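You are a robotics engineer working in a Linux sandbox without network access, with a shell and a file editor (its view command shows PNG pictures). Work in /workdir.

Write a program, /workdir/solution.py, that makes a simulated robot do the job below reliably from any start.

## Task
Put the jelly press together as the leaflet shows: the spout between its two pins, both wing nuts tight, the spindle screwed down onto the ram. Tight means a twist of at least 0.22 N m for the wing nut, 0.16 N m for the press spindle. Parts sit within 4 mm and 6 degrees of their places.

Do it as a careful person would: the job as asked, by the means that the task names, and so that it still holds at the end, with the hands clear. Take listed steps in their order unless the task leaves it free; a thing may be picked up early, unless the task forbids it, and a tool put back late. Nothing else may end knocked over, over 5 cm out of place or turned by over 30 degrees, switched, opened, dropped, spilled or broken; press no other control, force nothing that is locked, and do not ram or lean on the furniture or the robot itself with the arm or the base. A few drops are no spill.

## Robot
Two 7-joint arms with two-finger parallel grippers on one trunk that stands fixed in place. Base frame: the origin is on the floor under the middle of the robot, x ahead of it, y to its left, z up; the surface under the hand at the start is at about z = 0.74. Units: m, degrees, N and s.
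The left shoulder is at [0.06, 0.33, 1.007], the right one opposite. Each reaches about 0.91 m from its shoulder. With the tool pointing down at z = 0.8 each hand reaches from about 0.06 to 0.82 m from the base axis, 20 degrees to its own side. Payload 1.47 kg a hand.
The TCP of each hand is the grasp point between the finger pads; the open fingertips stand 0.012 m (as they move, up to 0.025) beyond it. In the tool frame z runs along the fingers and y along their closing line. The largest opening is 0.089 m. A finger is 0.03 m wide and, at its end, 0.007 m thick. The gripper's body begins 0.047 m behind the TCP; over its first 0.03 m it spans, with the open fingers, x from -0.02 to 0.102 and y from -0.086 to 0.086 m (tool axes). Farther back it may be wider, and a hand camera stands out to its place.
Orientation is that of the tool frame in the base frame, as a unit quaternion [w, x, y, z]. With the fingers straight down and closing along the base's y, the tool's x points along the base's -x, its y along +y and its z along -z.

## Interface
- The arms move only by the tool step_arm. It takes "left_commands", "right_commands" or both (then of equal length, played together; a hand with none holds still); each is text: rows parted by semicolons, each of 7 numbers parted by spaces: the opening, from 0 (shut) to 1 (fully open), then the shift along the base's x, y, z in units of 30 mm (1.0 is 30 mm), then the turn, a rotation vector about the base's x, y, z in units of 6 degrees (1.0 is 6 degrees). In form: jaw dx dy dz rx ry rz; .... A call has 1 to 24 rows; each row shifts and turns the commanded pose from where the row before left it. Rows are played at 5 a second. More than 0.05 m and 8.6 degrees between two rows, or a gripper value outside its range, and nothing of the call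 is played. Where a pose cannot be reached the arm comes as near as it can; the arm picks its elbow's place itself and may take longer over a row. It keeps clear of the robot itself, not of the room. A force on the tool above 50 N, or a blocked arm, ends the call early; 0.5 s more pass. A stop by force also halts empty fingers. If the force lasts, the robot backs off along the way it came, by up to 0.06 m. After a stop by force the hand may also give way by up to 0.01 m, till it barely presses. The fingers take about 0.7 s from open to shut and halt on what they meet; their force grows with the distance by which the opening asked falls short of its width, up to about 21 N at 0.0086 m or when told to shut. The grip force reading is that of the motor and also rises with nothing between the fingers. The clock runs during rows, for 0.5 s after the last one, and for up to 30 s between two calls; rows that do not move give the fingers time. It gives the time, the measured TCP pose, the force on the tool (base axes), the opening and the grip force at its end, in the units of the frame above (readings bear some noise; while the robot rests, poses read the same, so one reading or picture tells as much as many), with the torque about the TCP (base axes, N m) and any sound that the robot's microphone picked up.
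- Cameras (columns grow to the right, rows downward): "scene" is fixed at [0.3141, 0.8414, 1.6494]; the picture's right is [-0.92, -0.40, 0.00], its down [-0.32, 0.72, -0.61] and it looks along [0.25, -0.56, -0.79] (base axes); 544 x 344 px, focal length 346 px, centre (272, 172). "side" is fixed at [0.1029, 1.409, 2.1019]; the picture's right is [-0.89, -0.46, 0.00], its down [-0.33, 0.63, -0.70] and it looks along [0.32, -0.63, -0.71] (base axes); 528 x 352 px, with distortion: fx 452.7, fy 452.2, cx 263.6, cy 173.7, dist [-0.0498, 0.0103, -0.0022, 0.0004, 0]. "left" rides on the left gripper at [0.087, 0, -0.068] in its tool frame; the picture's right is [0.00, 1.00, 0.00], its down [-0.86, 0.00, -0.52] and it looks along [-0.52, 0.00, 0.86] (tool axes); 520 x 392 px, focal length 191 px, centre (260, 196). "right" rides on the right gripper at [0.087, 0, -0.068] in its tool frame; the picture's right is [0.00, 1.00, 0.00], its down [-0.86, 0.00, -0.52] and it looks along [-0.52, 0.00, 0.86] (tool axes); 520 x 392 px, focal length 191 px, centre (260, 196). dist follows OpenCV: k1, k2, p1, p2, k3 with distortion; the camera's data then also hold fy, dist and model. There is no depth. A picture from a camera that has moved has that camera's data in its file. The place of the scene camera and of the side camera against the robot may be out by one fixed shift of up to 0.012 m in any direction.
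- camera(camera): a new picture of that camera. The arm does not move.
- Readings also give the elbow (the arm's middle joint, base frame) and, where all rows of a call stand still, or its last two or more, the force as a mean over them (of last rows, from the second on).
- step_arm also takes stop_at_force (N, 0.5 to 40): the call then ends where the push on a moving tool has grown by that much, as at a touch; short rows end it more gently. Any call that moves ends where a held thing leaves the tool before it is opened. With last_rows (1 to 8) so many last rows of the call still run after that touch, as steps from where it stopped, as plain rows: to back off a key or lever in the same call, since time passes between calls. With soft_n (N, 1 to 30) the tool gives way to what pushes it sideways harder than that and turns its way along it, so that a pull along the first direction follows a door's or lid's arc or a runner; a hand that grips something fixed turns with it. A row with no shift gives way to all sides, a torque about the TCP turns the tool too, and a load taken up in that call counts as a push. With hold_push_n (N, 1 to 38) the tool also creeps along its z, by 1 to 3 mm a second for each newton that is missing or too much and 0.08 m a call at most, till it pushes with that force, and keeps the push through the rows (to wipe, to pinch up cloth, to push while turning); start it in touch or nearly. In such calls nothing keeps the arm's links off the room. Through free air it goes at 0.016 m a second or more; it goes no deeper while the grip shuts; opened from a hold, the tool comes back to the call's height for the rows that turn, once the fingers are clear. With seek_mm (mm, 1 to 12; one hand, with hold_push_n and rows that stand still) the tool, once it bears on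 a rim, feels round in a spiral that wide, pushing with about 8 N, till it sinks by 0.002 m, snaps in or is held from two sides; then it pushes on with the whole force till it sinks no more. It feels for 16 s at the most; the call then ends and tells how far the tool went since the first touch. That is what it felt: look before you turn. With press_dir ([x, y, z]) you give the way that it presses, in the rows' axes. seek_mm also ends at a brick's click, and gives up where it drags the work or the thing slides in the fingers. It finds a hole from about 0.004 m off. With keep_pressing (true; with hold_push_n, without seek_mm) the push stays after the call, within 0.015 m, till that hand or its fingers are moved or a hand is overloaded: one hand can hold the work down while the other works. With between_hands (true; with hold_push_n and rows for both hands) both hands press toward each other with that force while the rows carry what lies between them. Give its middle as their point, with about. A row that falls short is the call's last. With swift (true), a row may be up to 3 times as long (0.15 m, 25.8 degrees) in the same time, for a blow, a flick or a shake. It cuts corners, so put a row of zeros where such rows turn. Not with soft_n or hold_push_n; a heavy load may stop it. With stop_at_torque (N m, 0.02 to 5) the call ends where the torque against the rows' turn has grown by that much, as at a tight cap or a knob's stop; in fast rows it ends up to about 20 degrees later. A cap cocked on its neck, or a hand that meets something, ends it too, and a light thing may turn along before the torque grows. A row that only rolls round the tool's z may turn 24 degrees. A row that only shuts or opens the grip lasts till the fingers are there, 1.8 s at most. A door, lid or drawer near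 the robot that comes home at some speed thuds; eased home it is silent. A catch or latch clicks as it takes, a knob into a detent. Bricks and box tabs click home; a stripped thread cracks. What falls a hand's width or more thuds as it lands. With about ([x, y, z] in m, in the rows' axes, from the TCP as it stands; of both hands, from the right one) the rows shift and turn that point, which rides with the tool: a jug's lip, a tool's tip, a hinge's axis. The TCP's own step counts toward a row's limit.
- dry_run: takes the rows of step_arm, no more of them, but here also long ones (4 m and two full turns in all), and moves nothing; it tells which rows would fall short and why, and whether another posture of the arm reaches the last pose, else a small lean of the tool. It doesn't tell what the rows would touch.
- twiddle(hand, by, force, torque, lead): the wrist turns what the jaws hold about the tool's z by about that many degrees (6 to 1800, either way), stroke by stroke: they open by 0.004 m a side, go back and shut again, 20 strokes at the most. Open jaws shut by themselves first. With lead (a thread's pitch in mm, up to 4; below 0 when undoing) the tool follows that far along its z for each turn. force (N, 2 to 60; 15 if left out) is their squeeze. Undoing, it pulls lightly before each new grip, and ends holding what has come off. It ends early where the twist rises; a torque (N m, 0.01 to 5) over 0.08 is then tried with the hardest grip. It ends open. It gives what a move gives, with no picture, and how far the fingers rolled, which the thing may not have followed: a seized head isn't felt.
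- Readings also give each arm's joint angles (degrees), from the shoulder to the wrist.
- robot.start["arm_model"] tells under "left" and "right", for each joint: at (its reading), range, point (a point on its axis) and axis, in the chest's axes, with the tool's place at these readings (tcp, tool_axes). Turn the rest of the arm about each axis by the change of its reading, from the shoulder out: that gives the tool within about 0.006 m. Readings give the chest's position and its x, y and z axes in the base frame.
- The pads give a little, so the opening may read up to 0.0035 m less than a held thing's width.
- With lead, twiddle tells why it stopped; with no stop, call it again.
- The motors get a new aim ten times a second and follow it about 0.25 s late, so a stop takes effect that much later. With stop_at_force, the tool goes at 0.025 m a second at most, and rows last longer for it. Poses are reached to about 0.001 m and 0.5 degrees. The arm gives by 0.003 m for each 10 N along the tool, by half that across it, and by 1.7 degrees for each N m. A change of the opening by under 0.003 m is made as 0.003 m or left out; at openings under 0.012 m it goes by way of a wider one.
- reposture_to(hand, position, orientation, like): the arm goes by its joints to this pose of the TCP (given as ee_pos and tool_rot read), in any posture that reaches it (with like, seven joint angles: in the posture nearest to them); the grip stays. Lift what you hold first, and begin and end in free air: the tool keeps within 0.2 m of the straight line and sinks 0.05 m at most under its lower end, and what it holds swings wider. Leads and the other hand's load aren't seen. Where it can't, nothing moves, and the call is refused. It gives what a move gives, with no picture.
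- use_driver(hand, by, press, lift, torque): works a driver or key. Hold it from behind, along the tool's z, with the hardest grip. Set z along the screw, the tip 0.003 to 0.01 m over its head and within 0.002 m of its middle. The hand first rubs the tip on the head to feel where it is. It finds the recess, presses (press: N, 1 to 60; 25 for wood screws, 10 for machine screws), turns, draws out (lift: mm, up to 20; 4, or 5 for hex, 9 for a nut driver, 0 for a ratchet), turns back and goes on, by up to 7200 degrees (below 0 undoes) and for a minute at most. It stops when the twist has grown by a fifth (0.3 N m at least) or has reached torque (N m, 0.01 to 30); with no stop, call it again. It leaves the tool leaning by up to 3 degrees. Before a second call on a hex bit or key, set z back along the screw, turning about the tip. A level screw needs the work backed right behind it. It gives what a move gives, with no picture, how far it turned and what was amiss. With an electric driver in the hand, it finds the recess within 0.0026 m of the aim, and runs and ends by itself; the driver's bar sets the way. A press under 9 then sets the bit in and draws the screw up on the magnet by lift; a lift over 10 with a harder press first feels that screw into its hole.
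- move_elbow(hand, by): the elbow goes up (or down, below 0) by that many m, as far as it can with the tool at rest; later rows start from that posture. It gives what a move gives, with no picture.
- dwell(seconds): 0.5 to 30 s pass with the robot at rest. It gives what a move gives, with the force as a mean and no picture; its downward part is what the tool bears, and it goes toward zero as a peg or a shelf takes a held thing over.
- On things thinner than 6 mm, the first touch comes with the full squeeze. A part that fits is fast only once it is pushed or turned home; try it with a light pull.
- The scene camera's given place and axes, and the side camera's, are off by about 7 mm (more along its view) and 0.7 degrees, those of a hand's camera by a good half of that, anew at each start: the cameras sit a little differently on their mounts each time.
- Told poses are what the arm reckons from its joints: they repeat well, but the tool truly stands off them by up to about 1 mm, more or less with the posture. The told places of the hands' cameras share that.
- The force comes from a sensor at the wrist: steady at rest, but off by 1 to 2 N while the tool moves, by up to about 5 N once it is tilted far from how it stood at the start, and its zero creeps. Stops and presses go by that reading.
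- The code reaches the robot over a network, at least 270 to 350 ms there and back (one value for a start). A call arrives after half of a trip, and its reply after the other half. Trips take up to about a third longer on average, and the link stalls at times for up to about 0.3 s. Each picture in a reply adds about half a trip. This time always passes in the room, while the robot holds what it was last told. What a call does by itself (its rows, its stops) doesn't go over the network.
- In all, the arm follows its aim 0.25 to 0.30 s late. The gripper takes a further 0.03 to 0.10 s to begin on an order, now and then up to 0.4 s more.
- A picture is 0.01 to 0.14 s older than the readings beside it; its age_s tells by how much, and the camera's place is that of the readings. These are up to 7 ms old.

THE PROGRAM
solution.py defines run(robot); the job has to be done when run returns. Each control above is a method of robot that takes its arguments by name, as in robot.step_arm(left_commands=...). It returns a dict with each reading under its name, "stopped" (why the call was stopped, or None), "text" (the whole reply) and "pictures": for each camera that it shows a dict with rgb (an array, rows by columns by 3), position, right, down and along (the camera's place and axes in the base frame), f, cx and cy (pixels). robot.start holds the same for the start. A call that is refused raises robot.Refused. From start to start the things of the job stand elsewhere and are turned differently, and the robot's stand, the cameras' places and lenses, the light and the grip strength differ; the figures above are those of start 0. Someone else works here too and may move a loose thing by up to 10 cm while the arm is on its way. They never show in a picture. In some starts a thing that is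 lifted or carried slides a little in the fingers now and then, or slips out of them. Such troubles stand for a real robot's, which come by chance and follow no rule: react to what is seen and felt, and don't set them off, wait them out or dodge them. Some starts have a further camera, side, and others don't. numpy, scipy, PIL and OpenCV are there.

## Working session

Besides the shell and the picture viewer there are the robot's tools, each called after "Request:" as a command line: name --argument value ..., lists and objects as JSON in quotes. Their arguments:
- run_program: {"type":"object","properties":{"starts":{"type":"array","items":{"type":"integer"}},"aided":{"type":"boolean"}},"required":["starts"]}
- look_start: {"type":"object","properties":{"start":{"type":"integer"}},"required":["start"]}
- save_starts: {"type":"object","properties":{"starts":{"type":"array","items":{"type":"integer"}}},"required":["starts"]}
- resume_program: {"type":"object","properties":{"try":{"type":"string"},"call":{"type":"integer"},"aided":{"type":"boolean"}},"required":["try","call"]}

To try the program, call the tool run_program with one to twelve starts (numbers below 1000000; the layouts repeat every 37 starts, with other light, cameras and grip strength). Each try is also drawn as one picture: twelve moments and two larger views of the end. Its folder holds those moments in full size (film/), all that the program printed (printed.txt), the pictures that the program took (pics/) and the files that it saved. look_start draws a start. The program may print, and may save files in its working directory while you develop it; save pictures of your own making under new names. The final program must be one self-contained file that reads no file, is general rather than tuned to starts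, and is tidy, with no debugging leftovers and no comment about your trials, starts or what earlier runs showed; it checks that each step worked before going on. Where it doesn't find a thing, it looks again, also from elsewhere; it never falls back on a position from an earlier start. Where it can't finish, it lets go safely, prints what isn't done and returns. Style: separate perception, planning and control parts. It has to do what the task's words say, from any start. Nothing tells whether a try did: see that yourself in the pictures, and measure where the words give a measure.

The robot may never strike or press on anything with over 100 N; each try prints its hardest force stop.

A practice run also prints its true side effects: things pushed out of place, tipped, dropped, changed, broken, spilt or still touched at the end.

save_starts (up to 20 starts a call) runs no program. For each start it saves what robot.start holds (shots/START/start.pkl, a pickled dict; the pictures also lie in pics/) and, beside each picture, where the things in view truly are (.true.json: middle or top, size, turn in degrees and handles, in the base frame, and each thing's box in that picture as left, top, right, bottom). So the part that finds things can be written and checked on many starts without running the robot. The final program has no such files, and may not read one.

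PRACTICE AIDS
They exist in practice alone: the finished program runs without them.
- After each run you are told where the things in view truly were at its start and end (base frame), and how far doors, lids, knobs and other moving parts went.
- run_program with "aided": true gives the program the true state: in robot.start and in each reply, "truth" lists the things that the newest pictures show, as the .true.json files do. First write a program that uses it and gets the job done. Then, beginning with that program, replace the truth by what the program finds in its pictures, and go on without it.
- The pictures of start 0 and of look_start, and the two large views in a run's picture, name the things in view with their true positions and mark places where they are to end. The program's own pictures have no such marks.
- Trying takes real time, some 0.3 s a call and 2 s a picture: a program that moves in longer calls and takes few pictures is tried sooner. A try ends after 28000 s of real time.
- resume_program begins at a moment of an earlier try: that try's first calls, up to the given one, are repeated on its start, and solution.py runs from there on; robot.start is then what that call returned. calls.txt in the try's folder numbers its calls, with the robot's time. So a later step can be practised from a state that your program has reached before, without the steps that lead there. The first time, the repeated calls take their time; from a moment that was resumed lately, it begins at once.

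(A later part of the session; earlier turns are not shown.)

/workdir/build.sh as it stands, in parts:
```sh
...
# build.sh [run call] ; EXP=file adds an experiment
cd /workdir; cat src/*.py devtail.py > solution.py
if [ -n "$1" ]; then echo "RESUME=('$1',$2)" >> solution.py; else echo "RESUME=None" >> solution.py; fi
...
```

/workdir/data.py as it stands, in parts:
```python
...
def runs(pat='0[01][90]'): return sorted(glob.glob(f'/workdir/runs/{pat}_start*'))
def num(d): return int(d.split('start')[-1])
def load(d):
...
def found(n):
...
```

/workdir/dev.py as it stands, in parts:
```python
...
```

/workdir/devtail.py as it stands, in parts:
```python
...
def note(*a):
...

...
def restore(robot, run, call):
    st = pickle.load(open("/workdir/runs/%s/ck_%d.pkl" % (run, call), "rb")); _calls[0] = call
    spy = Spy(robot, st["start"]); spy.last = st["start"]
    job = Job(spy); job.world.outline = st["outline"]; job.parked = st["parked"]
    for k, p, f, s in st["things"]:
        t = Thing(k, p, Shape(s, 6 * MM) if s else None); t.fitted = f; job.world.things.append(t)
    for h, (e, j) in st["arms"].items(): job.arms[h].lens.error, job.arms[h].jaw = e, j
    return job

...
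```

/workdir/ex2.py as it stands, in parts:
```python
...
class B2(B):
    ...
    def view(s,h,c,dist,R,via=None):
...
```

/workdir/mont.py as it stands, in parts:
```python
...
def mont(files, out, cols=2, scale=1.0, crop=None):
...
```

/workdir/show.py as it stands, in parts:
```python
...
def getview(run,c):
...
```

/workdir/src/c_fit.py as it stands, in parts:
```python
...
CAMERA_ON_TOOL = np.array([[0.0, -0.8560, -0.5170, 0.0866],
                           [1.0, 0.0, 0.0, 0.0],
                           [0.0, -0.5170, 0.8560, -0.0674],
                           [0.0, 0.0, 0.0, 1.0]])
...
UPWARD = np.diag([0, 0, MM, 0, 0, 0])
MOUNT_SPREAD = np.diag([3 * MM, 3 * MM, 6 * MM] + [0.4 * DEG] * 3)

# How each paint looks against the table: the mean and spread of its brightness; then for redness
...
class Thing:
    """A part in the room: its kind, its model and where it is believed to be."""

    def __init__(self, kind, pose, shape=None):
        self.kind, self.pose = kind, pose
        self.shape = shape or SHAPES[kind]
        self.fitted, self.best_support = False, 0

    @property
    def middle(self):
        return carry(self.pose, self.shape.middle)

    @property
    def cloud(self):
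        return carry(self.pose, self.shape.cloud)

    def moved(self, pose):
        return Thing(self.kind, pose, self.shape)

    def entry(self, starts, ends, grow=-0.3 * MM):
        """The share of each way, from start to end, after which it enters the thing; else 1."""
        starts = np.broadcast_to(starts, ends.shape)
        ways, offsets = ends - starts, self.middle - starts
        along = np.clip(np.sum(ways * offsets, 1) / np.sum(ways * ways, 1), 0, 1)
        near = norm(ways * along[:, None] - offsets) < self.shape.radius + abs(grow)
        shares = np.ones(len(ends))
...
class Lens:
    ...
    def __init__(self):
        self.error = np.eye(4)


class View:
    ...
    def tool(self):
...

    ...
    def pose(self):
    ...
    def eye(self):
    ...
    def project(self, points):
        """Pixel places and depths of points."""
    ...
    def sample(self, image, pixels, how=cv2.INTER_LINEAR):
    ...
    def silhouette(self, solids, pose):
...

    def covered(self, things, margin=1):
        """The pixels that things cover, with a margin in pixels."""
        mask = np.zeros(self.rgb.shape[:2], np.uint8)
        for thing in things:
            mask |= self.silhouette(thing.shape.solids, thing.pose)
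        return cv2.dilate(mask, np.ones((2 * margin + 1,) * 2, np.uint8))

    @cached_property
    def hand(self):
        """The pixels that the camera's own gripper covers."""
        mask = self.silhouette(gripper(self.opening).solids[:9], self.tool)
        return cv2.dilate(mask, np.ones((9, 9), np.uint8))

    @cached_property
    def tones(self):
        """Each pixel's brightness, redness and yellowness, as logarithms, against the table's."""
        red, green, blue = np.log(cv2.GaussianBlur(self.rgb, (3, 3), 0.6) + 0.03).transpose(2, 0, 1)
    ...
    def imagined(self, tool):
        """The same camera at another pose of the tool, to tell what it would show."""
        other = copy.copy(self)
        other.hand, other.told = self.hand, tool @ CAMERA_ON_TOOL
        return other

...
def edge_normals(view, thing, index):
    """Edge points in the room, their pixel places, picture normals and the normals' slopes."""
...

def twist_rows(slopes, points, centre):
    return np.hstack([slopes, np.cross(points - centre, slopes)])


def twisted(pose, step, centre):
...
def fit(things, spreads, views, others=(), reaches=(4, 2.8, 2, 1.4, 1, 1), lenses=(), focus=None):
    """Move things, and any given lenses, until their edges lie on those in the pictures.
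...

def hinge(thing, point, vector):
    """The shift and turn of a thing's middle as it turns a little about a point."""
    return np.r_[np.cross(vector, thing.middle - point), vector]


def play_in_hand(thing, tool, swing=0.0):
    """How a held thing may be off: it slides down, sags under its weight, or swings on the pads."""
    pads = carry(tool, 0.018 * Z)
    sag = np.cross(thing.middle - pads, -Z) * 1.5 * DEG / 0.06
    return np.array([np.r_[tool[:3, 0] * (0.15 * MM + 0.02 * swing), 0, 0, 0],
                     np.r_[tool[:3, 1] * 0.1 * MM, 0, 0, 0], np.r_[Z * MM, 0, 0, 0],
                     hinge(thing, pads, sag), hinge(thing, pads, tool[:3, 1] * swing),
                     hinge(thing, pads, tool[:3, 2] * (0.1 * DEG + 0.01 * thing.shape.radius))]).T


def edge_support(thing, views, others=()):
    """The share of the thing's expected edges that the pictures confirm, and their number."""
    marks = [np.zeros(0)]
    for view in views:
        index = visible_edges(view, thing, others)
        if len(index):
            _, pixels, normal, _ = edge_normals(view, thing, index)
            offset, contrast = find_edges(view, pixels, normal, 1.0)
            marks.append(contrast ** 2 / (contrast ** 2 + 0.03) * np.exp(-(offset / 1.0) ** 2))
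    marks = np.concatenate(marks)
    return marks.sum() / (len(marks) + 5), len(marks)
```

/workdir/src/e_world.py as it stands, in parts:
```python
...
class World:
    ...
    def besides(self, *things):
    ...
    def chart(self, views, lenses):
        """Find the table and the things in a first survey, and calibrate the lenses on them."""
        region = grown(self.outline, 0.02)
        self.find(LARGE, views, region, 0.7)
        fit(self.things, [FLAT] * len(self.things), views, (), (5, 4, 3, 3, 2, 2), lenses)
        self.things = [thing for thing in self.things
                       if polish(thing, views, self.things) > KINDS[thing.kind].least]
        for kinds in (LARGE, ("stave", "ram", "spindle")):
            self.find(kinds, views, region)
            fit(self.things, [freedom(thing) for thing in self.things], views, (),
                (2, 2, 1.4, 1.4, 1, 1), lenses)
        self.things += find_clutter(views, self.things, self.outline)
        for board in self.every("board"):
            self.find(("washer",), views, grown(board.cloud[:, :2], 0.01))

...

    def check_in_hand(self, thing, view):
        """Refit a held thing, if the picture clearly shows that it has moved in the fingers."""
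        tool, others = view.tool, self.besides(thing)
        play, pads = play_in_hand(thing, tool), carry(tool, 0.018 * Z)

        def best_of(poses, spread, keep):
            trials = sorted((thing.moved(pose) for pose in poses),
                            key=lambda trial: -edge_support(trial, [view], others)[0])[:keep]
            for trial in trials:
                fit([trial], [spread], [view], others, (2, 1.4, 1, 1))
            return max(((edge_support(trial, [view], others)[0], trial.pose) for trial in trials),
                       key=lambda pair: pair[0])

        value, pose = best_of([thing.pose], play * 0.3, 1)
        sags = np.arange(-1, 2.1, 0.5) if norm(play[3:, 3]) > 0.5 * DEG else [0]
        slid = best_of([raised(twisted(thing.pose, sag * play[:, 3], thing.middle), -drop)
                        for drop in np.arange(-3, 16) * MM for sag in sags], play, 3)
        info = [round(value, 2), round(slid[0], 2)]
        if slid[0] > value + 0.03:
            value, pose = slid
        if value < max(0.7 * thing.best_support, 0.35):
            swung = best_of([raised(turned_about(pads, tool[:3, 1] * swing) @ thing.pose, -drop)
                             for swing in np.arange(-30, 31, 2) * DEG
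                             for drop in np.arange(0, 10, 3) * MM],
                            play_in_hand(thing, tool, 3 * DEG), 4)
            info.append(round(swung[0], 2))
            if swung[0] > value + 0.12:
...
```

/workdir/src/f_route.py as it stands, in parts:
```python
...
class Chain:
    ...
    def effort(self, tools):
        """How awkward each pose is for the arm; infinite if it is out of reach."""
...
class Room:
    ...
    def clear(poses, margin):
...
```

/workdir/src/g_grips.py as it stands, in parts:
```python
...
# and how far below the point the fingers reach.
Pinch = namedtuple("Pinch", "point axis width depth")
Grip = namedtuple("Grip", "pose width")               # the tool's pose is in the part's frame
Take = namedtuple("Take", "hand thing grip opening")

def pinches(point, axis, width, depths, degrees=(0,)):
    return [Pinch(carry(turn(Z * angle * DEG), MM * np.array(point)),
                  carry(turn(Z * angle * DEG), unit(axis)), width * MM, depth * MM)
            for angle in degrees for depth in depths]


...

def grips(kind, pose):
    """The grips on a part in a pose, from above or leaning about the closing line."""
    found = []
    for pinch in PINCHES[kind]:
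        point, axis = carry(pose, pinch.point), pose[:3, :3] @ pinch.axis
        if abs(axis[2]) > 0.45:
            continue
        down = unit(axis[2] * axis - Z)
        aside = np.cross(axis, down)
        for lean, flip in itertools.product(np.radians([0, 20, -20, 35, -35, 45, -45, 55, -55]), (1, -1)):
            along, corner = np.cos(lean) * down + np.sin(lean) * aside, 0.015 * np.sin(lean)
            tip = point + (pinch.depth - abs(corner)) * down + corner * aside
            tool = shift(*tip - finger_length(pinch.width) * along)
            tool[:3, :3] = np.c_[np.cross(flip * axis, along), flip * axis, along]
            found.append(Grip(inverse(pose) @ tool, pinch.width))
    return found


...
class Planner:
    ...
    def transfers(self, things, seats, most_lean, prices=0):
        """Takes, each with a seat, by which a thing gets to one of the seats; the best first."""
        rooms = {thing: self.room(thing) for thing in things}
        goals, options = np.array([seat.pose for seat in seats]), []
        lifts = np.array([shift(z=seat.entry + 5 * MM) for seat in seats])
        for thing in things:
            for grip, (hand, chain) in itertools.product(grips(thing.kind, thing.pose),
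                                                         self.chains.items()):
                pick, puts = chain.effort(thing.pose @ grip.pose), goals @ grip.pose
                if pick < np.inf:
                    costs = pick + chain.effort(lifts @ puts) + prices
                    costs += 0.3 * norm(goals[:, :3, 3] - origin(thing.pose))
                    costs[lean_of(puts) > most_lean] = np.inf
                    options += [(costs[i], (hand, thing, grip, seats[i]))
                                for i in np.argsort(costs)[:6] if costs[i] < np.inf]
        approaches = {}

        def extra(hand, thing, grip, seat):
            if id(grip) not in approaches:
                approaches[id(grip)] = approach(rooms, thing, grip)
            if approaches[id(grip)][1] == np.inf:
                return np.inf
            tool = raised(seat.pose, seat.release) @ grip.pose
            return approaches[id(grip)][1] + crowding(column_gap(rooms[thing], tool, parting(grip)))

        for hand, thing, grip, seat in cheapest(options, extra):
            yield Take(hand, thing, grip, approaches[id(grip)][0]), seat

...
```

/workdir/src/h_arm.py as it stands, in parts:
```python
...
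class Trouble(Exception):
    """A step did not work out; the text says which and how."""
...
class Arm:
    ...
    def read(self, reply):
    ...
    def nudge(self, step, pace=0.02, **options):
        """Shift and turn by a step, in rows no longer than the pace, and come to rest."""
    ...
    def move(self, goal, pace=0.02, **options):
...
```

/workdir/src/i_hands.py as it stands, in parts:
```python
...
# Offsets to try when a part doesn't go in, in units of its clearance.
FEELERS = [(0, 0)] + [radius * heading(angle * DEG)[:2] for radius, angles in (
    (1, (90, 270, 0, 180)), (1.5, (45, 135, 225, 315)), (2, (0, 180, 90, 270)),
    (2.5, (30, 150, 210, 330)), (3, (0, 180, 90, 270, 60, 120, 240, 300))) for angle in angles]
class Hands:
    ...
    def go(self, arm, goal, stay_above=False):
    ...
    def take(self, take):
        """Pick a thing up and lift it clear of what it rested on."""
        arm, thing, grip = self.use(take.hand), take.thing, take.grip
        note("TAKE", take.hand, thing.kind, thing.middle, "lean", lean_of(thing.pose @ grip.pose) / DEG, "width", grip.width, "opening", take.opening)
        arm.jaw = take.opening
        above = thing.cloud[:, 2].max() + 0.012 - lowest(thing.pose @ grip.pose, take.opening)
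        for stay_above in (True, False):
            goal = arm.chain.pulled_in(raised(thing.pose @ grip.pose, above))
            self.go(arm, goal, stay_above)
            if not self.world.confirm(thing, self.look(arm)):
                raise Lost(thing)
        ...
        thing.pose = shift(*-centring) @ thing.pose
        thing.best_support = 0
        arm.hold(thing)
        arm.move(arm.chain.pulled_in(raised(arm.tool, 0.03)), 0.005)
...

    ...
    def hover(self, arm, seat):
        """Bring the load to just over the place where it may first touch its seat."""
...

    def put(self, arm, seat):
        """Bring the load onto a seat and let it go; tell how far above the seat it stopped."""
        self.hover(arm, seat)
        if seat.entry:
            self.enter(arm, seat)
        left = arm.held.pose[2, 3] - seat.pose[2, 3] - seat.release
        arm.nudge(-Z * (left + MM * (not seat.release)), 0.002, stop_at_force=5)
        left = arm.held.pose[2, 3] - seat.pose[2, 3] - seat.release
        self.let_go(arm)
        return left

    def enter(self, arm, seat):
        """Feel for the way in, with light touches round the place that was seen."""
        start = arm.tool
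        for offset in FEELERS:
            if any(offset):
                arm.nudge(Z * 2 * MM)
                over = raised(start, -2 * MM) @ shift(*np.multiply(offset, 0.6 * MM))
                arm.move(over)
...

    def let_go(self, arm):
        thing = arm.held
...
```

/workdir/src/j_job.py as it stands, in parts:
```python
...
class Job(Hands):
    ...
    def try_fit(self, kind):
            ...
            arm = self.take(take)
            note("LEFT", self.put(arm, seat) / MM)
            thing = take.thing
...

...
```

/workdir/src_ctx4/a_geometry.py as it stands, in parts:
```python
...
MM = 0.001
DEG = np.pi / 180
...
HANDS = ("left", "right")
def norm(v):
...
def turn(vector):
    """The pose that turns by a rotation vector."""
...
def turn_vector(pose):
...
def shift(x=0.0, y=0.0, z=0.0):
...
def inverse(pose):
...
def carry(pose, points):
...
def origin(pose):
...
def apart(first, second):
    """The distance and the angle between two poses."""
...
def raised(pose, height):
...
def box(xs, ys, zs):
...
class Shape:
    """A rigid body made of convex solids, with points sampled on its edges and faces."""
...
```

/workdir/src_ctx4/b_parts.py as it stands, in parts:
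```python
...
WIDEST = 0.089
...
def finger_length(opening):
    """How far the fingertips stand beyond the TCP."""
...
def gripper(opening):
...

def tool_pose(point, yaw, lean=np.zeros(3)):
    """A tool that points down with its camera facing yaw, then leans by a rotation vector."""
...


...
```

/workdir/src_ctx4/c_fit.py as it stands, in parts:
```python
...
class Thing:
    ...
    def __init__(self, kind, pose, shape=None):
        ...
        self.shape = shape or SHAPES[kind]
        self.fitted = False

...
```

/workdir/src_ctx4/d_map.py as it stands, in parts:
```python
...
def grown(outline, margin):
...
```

View /workdir/v/a.png

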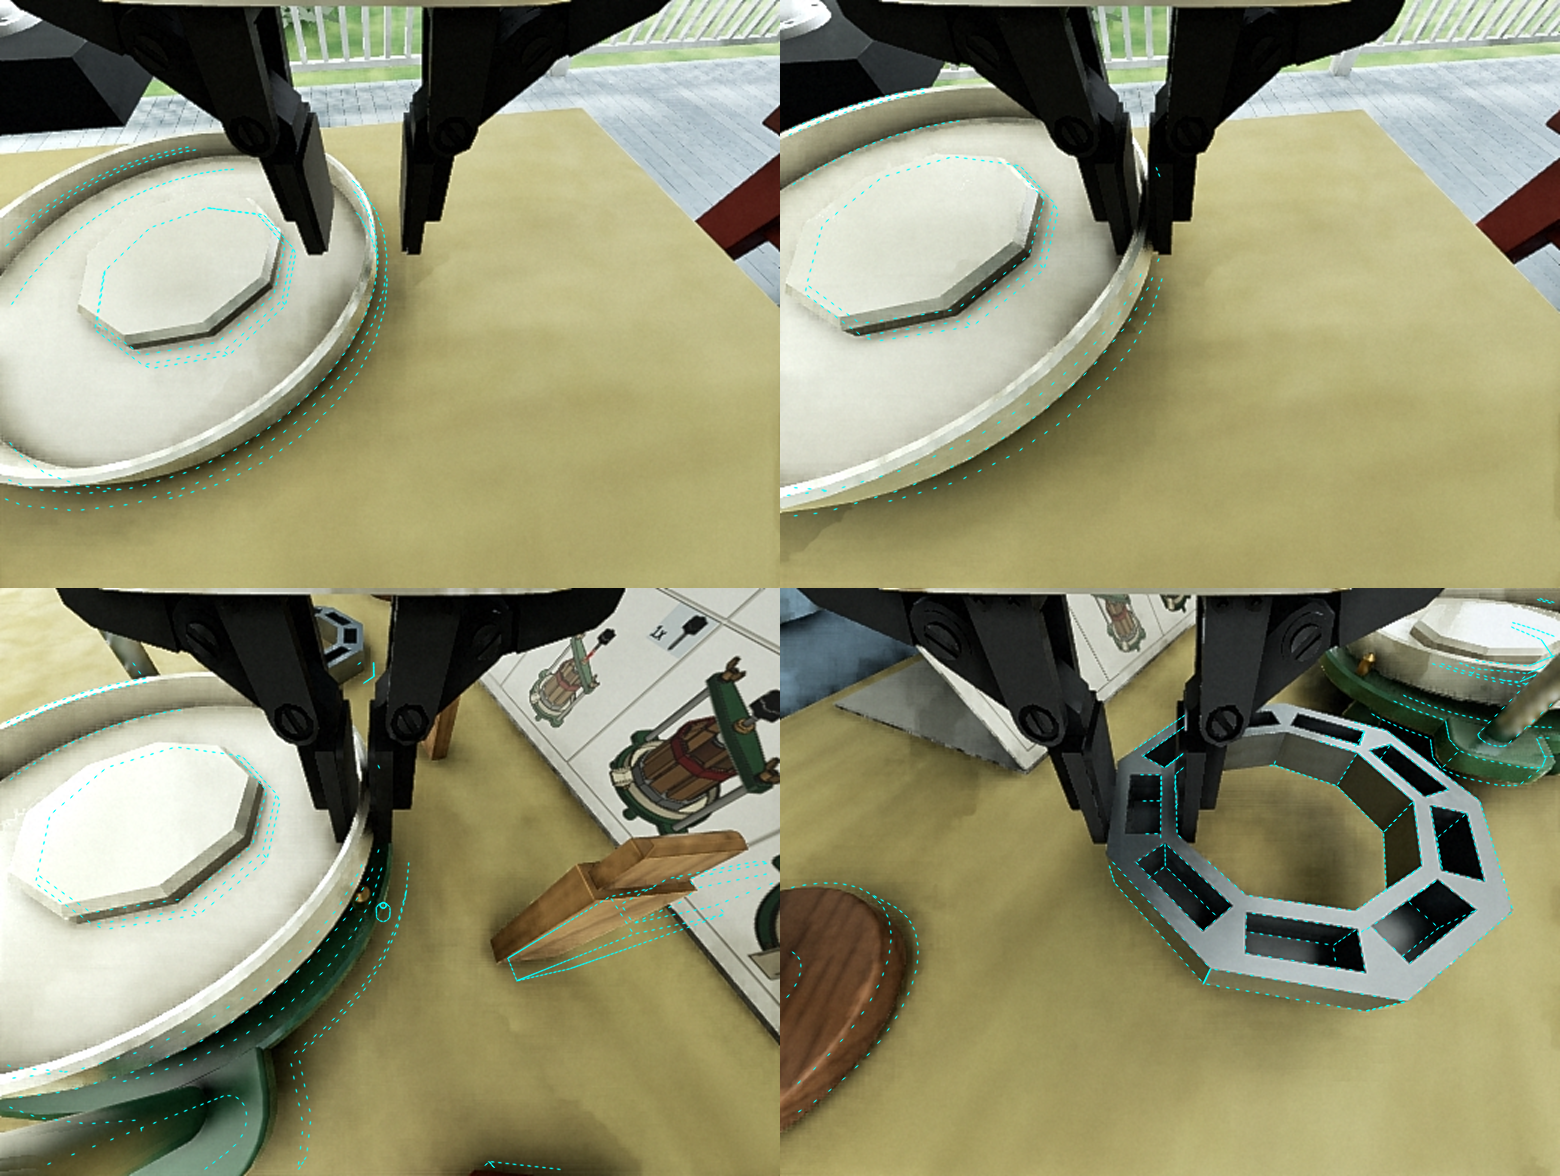

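```bash
cd /workdir; export OMP_NUM_THREADS=1; cat data.py; cat > q.py <<'EOF'
from dev import *
from show import getview
from mont import mont
ims=[]
for s,h in ((38,'left'),(39,'left'),(41,'right'),(42,'left')):
    run=f'020_start{s}'
    f=sorted(glob.glob(f'/workdir/runs/{run}/ck_*'))[0]; st=pickle.load(open(f,'rb'))
    V=[getview(run,c)[0] for c in range(37) if glob.glob(f'runs/{run}/v_{c}.pkl') and pickle.load(open(f'runs/{run}/v_{c}.pkl','rb'))['hand']==h]
    v=V[0]; v.lens.error=st['arms'][h][0]; v.rgb=np.percentile([x.rgb for x in V],75,0).astype(np.float32)
    sc=2.4; im=cv2.resize((v.rgb[...,::-1]**0.7*255).astype(np.uint8),None,fx=sc,fy=sc,interpolation=cv2.INTER_CUBIC)
    for sol in gripper(v.opening).solids[:8]:
        p=(v.project(carry(v.tool,sol))[0]+.5)*sc-.5; cv2.polylines(im,[cv2.convexHull((p*8).astype(np.int32))],True,(255,255,0),1,cv2.LINE_AA,3)
    ims.append(im[::-1,::-1][:480,170:-170].copy()); print(len(V),v.opening,v.focal)
mont(ims,'v/a.png',2,1)
EOF
python q.py
```

```text
from dev import *
from truth import things as truth_things
from mont import mont
NAMES={'jelly press stand':'stand','juice pan':'pan','socket ring':'ring','oak stave':'stave','basket hoop':'hoop','wooden ram':'ram','press yoke':'yoke','thick washer':'washer'}
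def from_truth(t):
    k=NAMES.get(t['name'])
    if k is None: return None
    yaw=(t['yaw']-(90 if k in('pan','ring','hoop') else 0))*DEG
    sh=SHAPES[k]; R=turn(Z*yaw); p=np.array(t['centre'])-carry(R,sh.middle)
    if abs(p[2]-TABLE)<0.002 or k=='stand': p[2]=TABLE
    th=Thing(k,shift(*p)@R); th.t=t; return th
def truth(layout): return [x for x in map(from_truth,truth_things(layout%37)) if x]
def runs(pat='0[01][90]'): return sorted(glob.glob(f'/workdir/runs/{pat}_start*'))
def num(d): return int(d.split('start')[-1])
def load(d):
    L={h:Lens() for h in HANDS}
    return [View(s,L[s['cam']],s.get('opening',0.0888)) for s in pickle.load(open(d+'/shots.pkl','rb'))],L
def rd(n): return [d for d in runs() if num(d)==n][0]
def found(n):
    d=rd(n); V,L=load(d); E,K=pickle.load(open(d+'/found.pkl','rb'))
    for h in L: L[h].error=E[h]
    return V,L,[Thing(k,p) for k,p in K]
10 0.0887 190.9
10 0.0888 190.9
4 0.0887 190.9
9 0.0888 190.9
```

View /workdir/v/a.png

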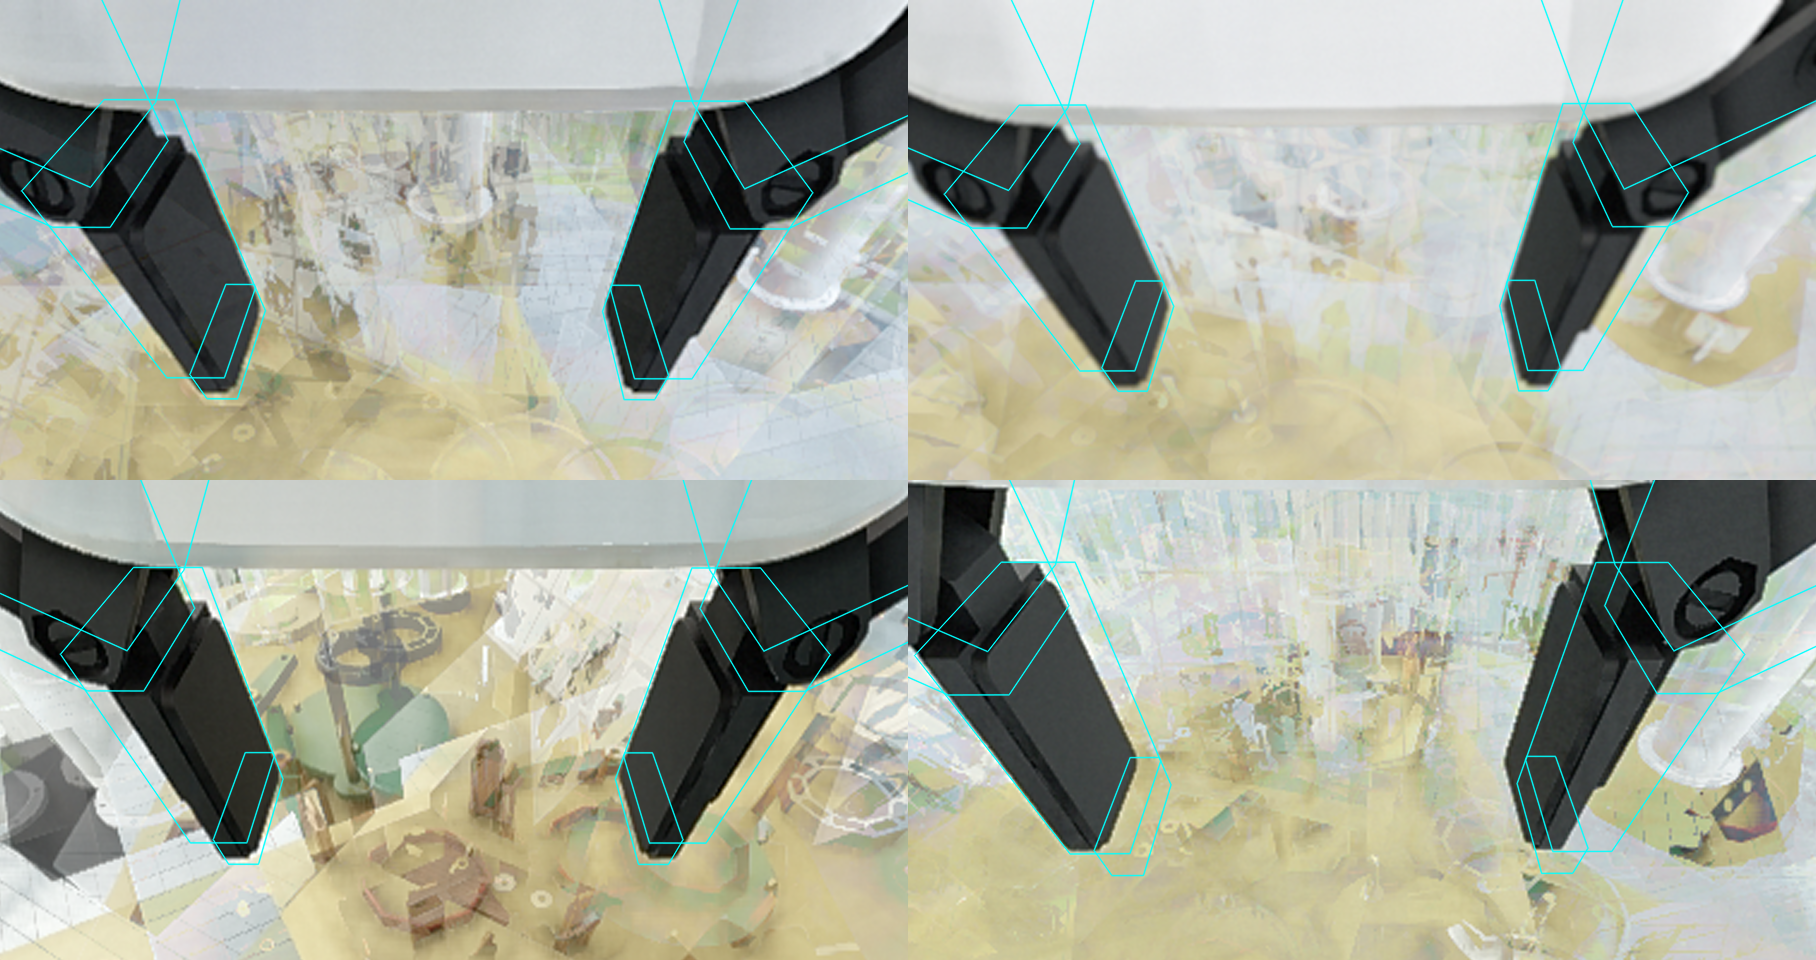

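```bash
cd /workdir; export OMP_NUM_THREADS=1; cat > q.py <<'EOF'
from data import *
from show import getview
def pad_shape(p):
    xw,y0,y1,y2,zt=p
    pad,tip=WIDEST/2/MM,finger_length(WIDEST)/MM
    f=np.vstack([box((-xw,xw),(pad+y0,pad+y1),(tip-zt,)),box((-xw,xw),(pad+y0,pad+y2),(tip-40,))])
    return Shape([f,f*(1,-1,1)],2*MM)
def blend(views):
    light=np.percentile([v.rgb.mean(-1) for v in views],75,0)
    return np.clip(light/np.median(light)*3-1,0,1).astype(np.float32)
def score(view,light,shape,shifts,blur):
    th=Thing('f',view.tool,shape); e=shape.edges; eye=carry(inverse(view.tool),view.eye); s=eye-e.points
    idx=np.flatnonzero(((np.sum(e.first*s,1)>0)!=(np.sum(e.second*s,1)>0))&(e.points[:,2]>-0.02))
    pts,_,n,_=edge_normals(view,th,idx)
    px=view.project(pts-shifts[:,None]@view.pose[:3,:3].T)[0]
    im=cv2.GaussianBlur(light,(0,0),blur)
    return np.abs(view.sample(im,px+n*blur)-view.sample(im,px-n*blur)).mean(1)
def aim(view,light,shape):
    for step,blur in ((3,4),(1,1.5),(0.3,1),(0.1,1)):
        r=np.arange(-6,7) if step==3 else np.arange(-3,4)
        sh=box(r*step,r*step,r*step); sc=score(view,light,shape,sh,blur)
        view.lens.error=view.lens.error@shift(*sh[sc.argmax()])
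    return sc.max()
D=[]
for d in runs():
    try: V,L,K=found(num(d))
    except Exception as e: continue
    for h in HANDS:
        v=[x for x in V if x.lens is L[h]]
        if len(v)>2: D.append((num(d),h,copy.copy(v[0]),blend(v),L[h].error.copy()))
    del V
for s in (38,39,41,42):
    run=f'020_start{s}'; st=pickle.load(open(sorted(glob.glob(f'/workdir/runs/{run}/ck_*'))[0],'rb'))
    for h in HANDS:
        V=[getview(run,c)[0] for c in range(37) if glob.glob(f'runs/{run}/v_{c}.pkl') and pickle.load(open(f'runs/{run}/v_{c}.pkl','rb'))['hand']==h]
        D.append((s,h,V[0],blend(V),st['arms'][h][0]))
def total(p):
    sh=pad_shape(p); t=[]
    for n,h,v,l,e in D:
        if n==42 and h=='left': continue
        v.lens.error=e; t.append(score(v,l,sh,np.zeros((1,3)),1.0)[0])
    return -np.mean(t)
from scipy.optimize import minimize
p=minimize(total,[14,0.5,6,9,1],method='Powell',options=dict(xtol=.02,ftol=1e-3)).x; print(p,total(p))
sh=pad_shape(p)
for n,h,v,l,e in D:
    v.lens.error=np.eye(4); sc=aim(v,l,sh); F=carry(inverse(CAMERA_ON_TOOL),(0,0,0))
    d=carry(inverse(v.lens.error),F)-carry(inverse(e),F)
    print(n,h[0],(origin(e)*1e3).round(1),(origin(v.lens.error)*1e3).round(1),'diff at TCP',(d*1e3).round(1),round(sc,2))
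EOF
python q.py
```

```text
[14.6656  0.3409  7.3252  9.5676  1.326 ] -0.48909461
111 l [-4.   2.   3.2] [-3.7  0.7  3. ] diff at TCP [-0.2  0.8  0.3] 0.6
111 r [-5.1  1.4  9.5] [-4.4  1.1  9. ] diff at TCP [ 0.1 -0.2  0.6] 0.54
125 l [-0.4 -0.4 -1.9] [ 0.1 -0.1 -1.1] diff at TCP [-0.1 -0.4 -0.7] 0.58
113 l [ 4.7 -8.4  3.8] [ 2.4 -5.6  5.9] diff at TCP [ 1.9 -2.3 -2.4] 0.58
113 r [ 2.7 -1.5  2.4] [ 2.9 -1.8  1.3] diff at TCP [0.2 0.2 1.1] 0.55
114 l [-1.5  5.  -6.1] [-2.6  4.2 -6.1] diff at TCP [-0.1  0.4  0.1] 0.56
114 r [-1.2 -1.8  7.9] [-1.4 -0.7  8.2] diff at TCP [-0.2 -1.3 -0.2] 0.55
117 l [-1.9 -0.7  4.1] [-2.  -0.3  3.5] diff at TCP [ 0.1 -0.1  0.5] 0.6
117 r [  0.9   3.1 -11.5] [  1.7   3.5 -10. ] diff at TCP [-0.3  0.1 -1.7] 0.56
119 l [-1.5  6.2  5.6] [-0.7  5.2  4.8] diff at TCP [-0.5  0.9  0.9] 0.57
119 r [-1.8 -1.2 -1.9] [-2.7 -0.9 -2.3] diff at TCP [ 0.3 -0.6  0.5] 0.6
123 l [ 0.7 -2.  -5.4] [ 0.7 -0.7 -3.6] diff at TCP [ 0.3 -0.8 -2. ] 0.6
123 r [-1.3  0.8 -5.2] [-2.7  0.9 -2.7] diff at TCP [ 0.3  0.2 -2.6] 0.56
126 l [-4.8  2.7 -0.2] [-6.4  2.9  0.1] diff at TCP [ 1.  -0.1 -0.3] 0.54
126 r [-1.9  5.1 -5.1] [-2.5  4.8 -5.3] diff at TCP [0.2 0.1 0.3] 0.59
134 l [-2.2  2.2 -7.2] [-1.6  2.1 -7.8] diff at TCP [-0.5  0.6  0.5] 0.59
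134 r [-3.6  3.1  0.1] [-3.1  3.6  0.5] diff at TCP [-0.5 -0.1 -0.5] 0.58
137 l [-0.7  2.7 -6. ] [-2.1  2.6 -5. ] diff at TCP [ 0.4  0.4 -1.1] 0.57
137 r [-1.5  0.3 -6.7] [-0.4 -0.2 -5.3] diff at TCP [-0.3  0.1 -1.3] 0.58
142 l [2.9 2.6 2.2] [2.7 3.2 1.7] diff at TCP [0.  0.2 0.2] 0.6
142 r [ 0.3  1.7 -0.3] [-0.2  2.2 -0.9] diff at TCP [-0.3 -0.2  0.5] 0.6
143 l [-3.5 -2.3 -2. ] [-2.8 -2.  -2.4] diff at TCP [-0.1 -0.2  0.3] 0.59
143 r [-2.2 -0.9  3.9] [-0.7 -0.3  2.8] diff at TCP [-0.4 -0.3  1. ] 0.58
145 l [ 1.2  0.5 -6.1] [ 1.1  0.7 -6.1] diff at TCP [-0.   0.3 -0.1] 0.6
145 r [ 0.8 -1.8 -2.4] [ 0.4 -1.5 -2.1] diff at TCP [ 0.2 -0.5 -0.2] 0.57
147 l [-2.   1.  -5.4] [-1.9  0.1 -6. ] diff at TCP [-0.   0.2  0.8] 0.56
147 r [ 2.8 -2.   7.9] [ 4.  -0.3  5.7] diff at TCP [-0.  -1.   1.9] 0.59
117 l [-1.9 -0.7  4.1] [-2.  -0.3  3.5] diff at TCP [ 0.1 -0.1  0.5] 0.6
117 r [  0.9   3.1 -11.5] [  1.7   3.5 -10. ] diff at TCP [-0.3  0.1 -1.7] 0.56
38 l [-5.3  3.9 -0.4] [-5.4  3.3 -0.5] diff at TCP [0.1 0.5 0.2] 0.59
38 r [-0.7  0.9 -0.9] [-0.2  0.7 -0.3] diff at TCP [ 0.   0.2 -0.6] 0.53
39 l [-7.4  2.2 -4.9] [-6.9  1.  -4.2] diff at TCP [-0.1  0.1 -0.3] 0.56
39 r [ 0.3 -1.1  1.1] [ 0.8 -1.8  1.2] diff at TCP [-0.1  0.4 -0. ] 0.54
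41 l [ 1.7 -6.1  4.4] [ 1.  -5.9  4.1] diff at TCP [ 0.1 -0.   0.3] 0.6
41 r [-1.2  0.3 -2.3] [-1.2 -0.1 -1.7] diff at TCP [-0.1  0.1 -0.5] 0.59
42 l [-3.2  3.7  2.5] [-9.9 -0.2  6.7] diff at TCP [ 5.6  3.4 -4. ] 0.56
42 r [ 0.3 -2.6 -1. ] [ 0.1 -2.2 -1.2] diff at TCP [ 0.2 -0.2  0.1] 0.57
```

```bash
cd /workdir && python - <<'EOF'
def sub(f,a,b,n=1):
    s=open(f).read(); assert s.count(a)>=1,(f,a); open(f,'w').write(s.replace(a,b,n))
def between(f,a,b,new):
    s=open(f).read(); i=s.index(a); j=s.index(b,i) if b else len(s); open(f,'w').write(s[:i]+new+s[j:])
sub('src/b_parts.py','''def tool_pose(''','''def open_fingertips():
    """The ends of the open fingers, as closely as they show in a picture."""
    pad, tip = WIDEST / 2 / MM + 0.3, finger_length(WIDEST) / MM
    finger = np.vstack([box((-14.7, 14.7), (pad, pad + thickness), (tip - back,))
                        for back, thickness in ((1.3, 7), (40, 9.2))])
    return Shape([finger, finger * (1, -1, 1)], 2 * MM)


def tool_pose(''')
sub('src/c_fit.py','''MOUNT_SPREAD = np.diag([3 * MM, 3 * MM, 6 * MM] + [0.4 * DEG] * 3)
''','''
# How a camera may be off, in its own axes, once its picture of the fingers is right.
MOUNT_SPREAD = np.diag([0.5 * MM, 0.5 * MM, 1.5 * MM] + [0.4 * DEG] * 3)
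MOUNT_SPREAD[:3, 3:] = np.cross(carry(inverse(CAMERA_ON_TOOL), 0.005 * Z), 0.4 * DEG * np.eye(3)).T
''')
sub('src/c_fit.py','''        self.error = np.eye(4)
''','''        self.error, self.hands = np.eye(4), {}
''')
between('src/c_fit.py','''    @cached_property
    def hand(''','''    @cached_property
    def tones''','''    @property
    def hand(self):
        """The pixels that the camera's own gripper covers."""
        shape = gripper(self.opening)
        if shape not in self.lens.hands:
            mask = self.silhouette(shape.solids[:9], self.tool)
            self.lens.hands[shape] = cv2.dilate(mask, np.ones((9, 9), np.uint8))
        return self.lens.hands[shape]

''')
sub('src/c_fit.py','other.hand, other.told = self.hand, tool @ CAMERA_ON_TOOL','other.told = tool @ CAMERA_ON_TOOL')
sub('src/c_fit.py','''def twist_rows(''','''def aim_lens(views):
    """Shift the lens of some pictures with open jaws till the fingers show where they are."""
    view, fingers = views[0], Thing("fingers", views[0].tool, open_fingertips())
    light = np.percentile([each.rgb.mean(-1) for each in views], 75, 0)
    light = np.clip(3 * light / np.median(light) - 1, 0, 1).astype(np.float32)
    edges = fingers.shape.edges
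    first, second = (np.sum(normals * (origin(CAMERA_ON_TOOL) - edges.points), 1) > 0
                     for normals in (edges.first, edges.second))
    rim = np.flatnonzero((first != second) & (edges.points[:, 2] > -0.02))
    for step, count, blur in ((3, 6, 4), (1, 3, 1.5), (0.3, 3, 1), (0.1, 3, 1)):
        shifts = box(*[step * np.arange(-count, count + 1)] * 3)
        points, _, normal, _ = edge_normals(view, fingers, rim)
        pixels = view.project(points - shifts[:, None] @ view.pose[:3, :3].T)[0]
        outer, inner = (view.sample(cv2.GaussianBlur(light, (0, 0), blur), pixels + side * normal)
                        for side in (blur, -blur))
        view.lens.error = view.lens.error @ shift(*shifts[np.abs(outer - inner).sum(1).argmax()])
    view.lens.hands.clear()


def twist_rows(''')
between('src/c_fit.py','def hinge(','def edge_support','''def hinge(thing, point, vector):
    """The shift and turn of a thing's middle as it turns a little about a point."""
    return np.r_[np.cross(vector, thing.middle - point), vector]


def play_in_hand(thing, tool):
    """How a held thing may be off: it slides down; a wide one also sags and skews on the pads."""
    pads, axes = carry(tool, 0.018 * Z), tool[:3, :3].T
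    sag = np.cross(thing.middle - pads, -Z) * 1.5 * DEG / 0.06
    skew = DEG * (1.0 if thing.shape.radius > 0.06 else 0.05)
    return np.array([np.r_[Z * MM, 0, 0, 0], hinge(thing, pads, sag),
                     np.r_[axes[0] * (0.1 * MM + 0.05 * skew), 0, 0, 0],
                     np.r_[axes[1] * (0.05 * MM + 0.02 * skew), 0, 0, 0],
                     hinge(thing, pads, axes[1] * skew), hinge(thing, pads, axes[2] * skew)]).T


''')
between('src/e_world.py','    def check_in_hand',None,'''    def check_in_hand(self, thing, view):
        """Refit a held thing; far only if the picture clearly shows that it has slid."""
        others, play = self.besides(thing), play_in_hand(thing, view.tool)

        def support(trial):
            return edge_support(trial, [view], others)[0]

        sags = np.arange(-1, 3.1, 0.5) if norm(play[3:, 1]) > 0.5 * DEG else [0]
        trials = [thing.moved(raised(twisted(thing.pose, sag * play[:, 1], thing.middle), -drop))
                  for drop in np.arange(-2, 15, 1.5) * MM for sag in sags]
        steady, trials = thing.moved(thing.pose), sorted(trials, key=support)[-3:]
        fit([steady], [play * 0.3], [view], others, (2, 1.4, 1, 1))
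        for trial in trials:
            fit([trial], [play], [view], others, (4, 2.8, 2, 1.4, 1, 1))
        slid = max(trials, key=support)
        best = slid if support(slid) > support(steady) + 0.04 else steady
        note("inhand", thing.kind, round(support(steady), 2), round(support(slid), 2), ((best.middle - thing.middle) @ view.tool[:3, :3] / MM).round(1), (turn_vector(best.pose @ inverse(thing.pose)) @ view.tool[:3, :3] / DEG).round(1), "MOVED" * int(apart(best.pose, thing.pose)[0] > 1.5 * MM))
        thing.pose = best.pose
''')
sub('src/c_fit.py','self.fitted, self.best_support = False, 0','self.fitted = False')
sub('src/i_hands.py','        thing.best_support = 0\n','')
sub('src/e_world.py','''        region = grown(self.outline, 0.02)
''','''        region = grown(self.outline, 0.02)
        for lens in lenses:
            aim_lens([view for view in views if view.lens is lens])
''')
sub('src/e_world.py','(5, 4, 3, 3, 2, 2), lenses)','(4, 3, 3, 2, 2, 1.4), lenses)')
# grips with a price
sub('src/g_grips.py','''Grip = namedtuple("Grip", "pose width")               # the tool's pose is in the part's frame''','''Grip = namedtuple("Grip", "pose width price")         # the tool's pose is in the part's frame''')
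sub('src/g_grips.py','''Pinch = namedtuple("Pinch", "point axis width depth")''','''Pinch = namedtuple("Pinch", "point axis width depth price")''')
between('src/g_grips.py','def pinches(','def grips(','''def pinches(point, axis, width, depth, price=0.0, degrees=(0,)):
    return [Pinch(carry(turn(Z * angle * DEG), MM * np.array(point)),
                  carry(turn(Z * angle * DEG), axis), width * MM, depth * MM, price)
            for angle in degrees]


SIDES, ROUND_ABOUT = range(0, 360, 40), range(0, 180, 15)
PINCHES = {
    "pan": pinches((89.4, 0, 13), X, 6, 8.8, 0, range(40, 321, 20)),
    "ring": (pinches((56, 0, 13), X, 24, 11, 0, SIDES)
             + pinches((56, 0, 13), X, 24, 3.5, 0.2, SIDES)),
    "stave": (pinches((0, 0, 66), Y, 11.8, 11) + pinches((0, 0, 66), X, 30.6, 5, 0.05)
              + pinches((0, 0, 87), Y, 6, 8, 0.2) + pinches((0, 0, 87), X, 27, 8, 0.2)
              + pinches((0, 0, 48), Y, 11.8, 11, 0.1) + pinches((0, 0, 48), X, 30.6, 5, 0.1)),
    "hoop": (pinches((62.2, 0, 12), X, 4.4, 10, 0, SIDES)
             + pinches((62.2, 0, 12), X, 4.4, 3.5, 0.2, SIDES)),
    "ram": (pinches((0, 0, 80), X, 31.2, 14, 0, ROUND_ABOUT)
            + pinches((0, 0, 88), X, 31.2, 14, 0.2, ROUND_ABOUT)),
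    "yoke": pinches((0, 0, 8), Y, 34.8, 7),
    "washer": (pinches((0, 0, 2), X, 21.8, 4, 0, ROUND_ABOUT)
               + pinches((0, 0, 2), X, 21.8, 1.3, 0.2, ROUND_ABOUT)),
    "nut": pinches((0, 0, 17), Y, 3.4, 4) + pinches((0, 0, 17), X, 44.4, 2, 0.3),
    "spindle": (pinches((0, 0, 67.3), Y, 48, 8, 0, (0, 60, 120))
                + pinches((0, 0, 67.3), X, 51.8, 12, 0.2, (0, 60, 120))),
}


''')
sub('src/g_grips.py','Grip(inverse(pose) @ tool, pinch.width)','Grip(inverse(pose) @ tool, pinch.width, pinch.price)')
sub('src/g_grips.py','costs = pick + chain.effort(lifts @ puts) + prices','costs = pick + grip.price + chain.effort(lifts @ puts) + prices')
between('src/i_hands.py','    def put(self','    def let_go','''    def put(self, arm, seat):
        """Bring the load onto a seat, feeling for the way in with light touches, and let it go."""
        def height():
            return arm.held.pose[2, 3] - seat.pose[2, 3] - seat.release

        self.hover(arm, seat)
        over = self.aim(arm, seat, seat.entry + 3 * MM)
        for offset in FEELERS:
            if any(offset):
                arm.nudge(Z * 2.5 * MM)
                arm.move(raised(over, arm.tool[2, 3] - over[2, 3]) @ shift(*offset * 0.7 * MM))
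            arm.nudge(-Z * (height() + 4 * MM * (not seat.release)), 0.0015, stop_at_force=4)
            note("LEFT", height() / MM)
            if not seat.entry or height() < (seat.entry - seat.release) / 2:
                return self.let_go(arm)
        raise Trouble(f"the {arm.held.kind} does not go in")

''')
sub('src/i_hands.py','FEELERS = [(0, 0)] +','FEELERS = [np.zeros(2)] +')
sub('src/j_job.py','note("LEFT", self.put(arm, seat) / MM)','self.put(arm, seat)')
sub('devtail.py','job.arms[h].lens.error, job.arms[h].jaw = e, j','job.arms[h].lens.error, job.arms[h].jaw = e, j')
EOF
./build.sh
```

```text
(no output)
```

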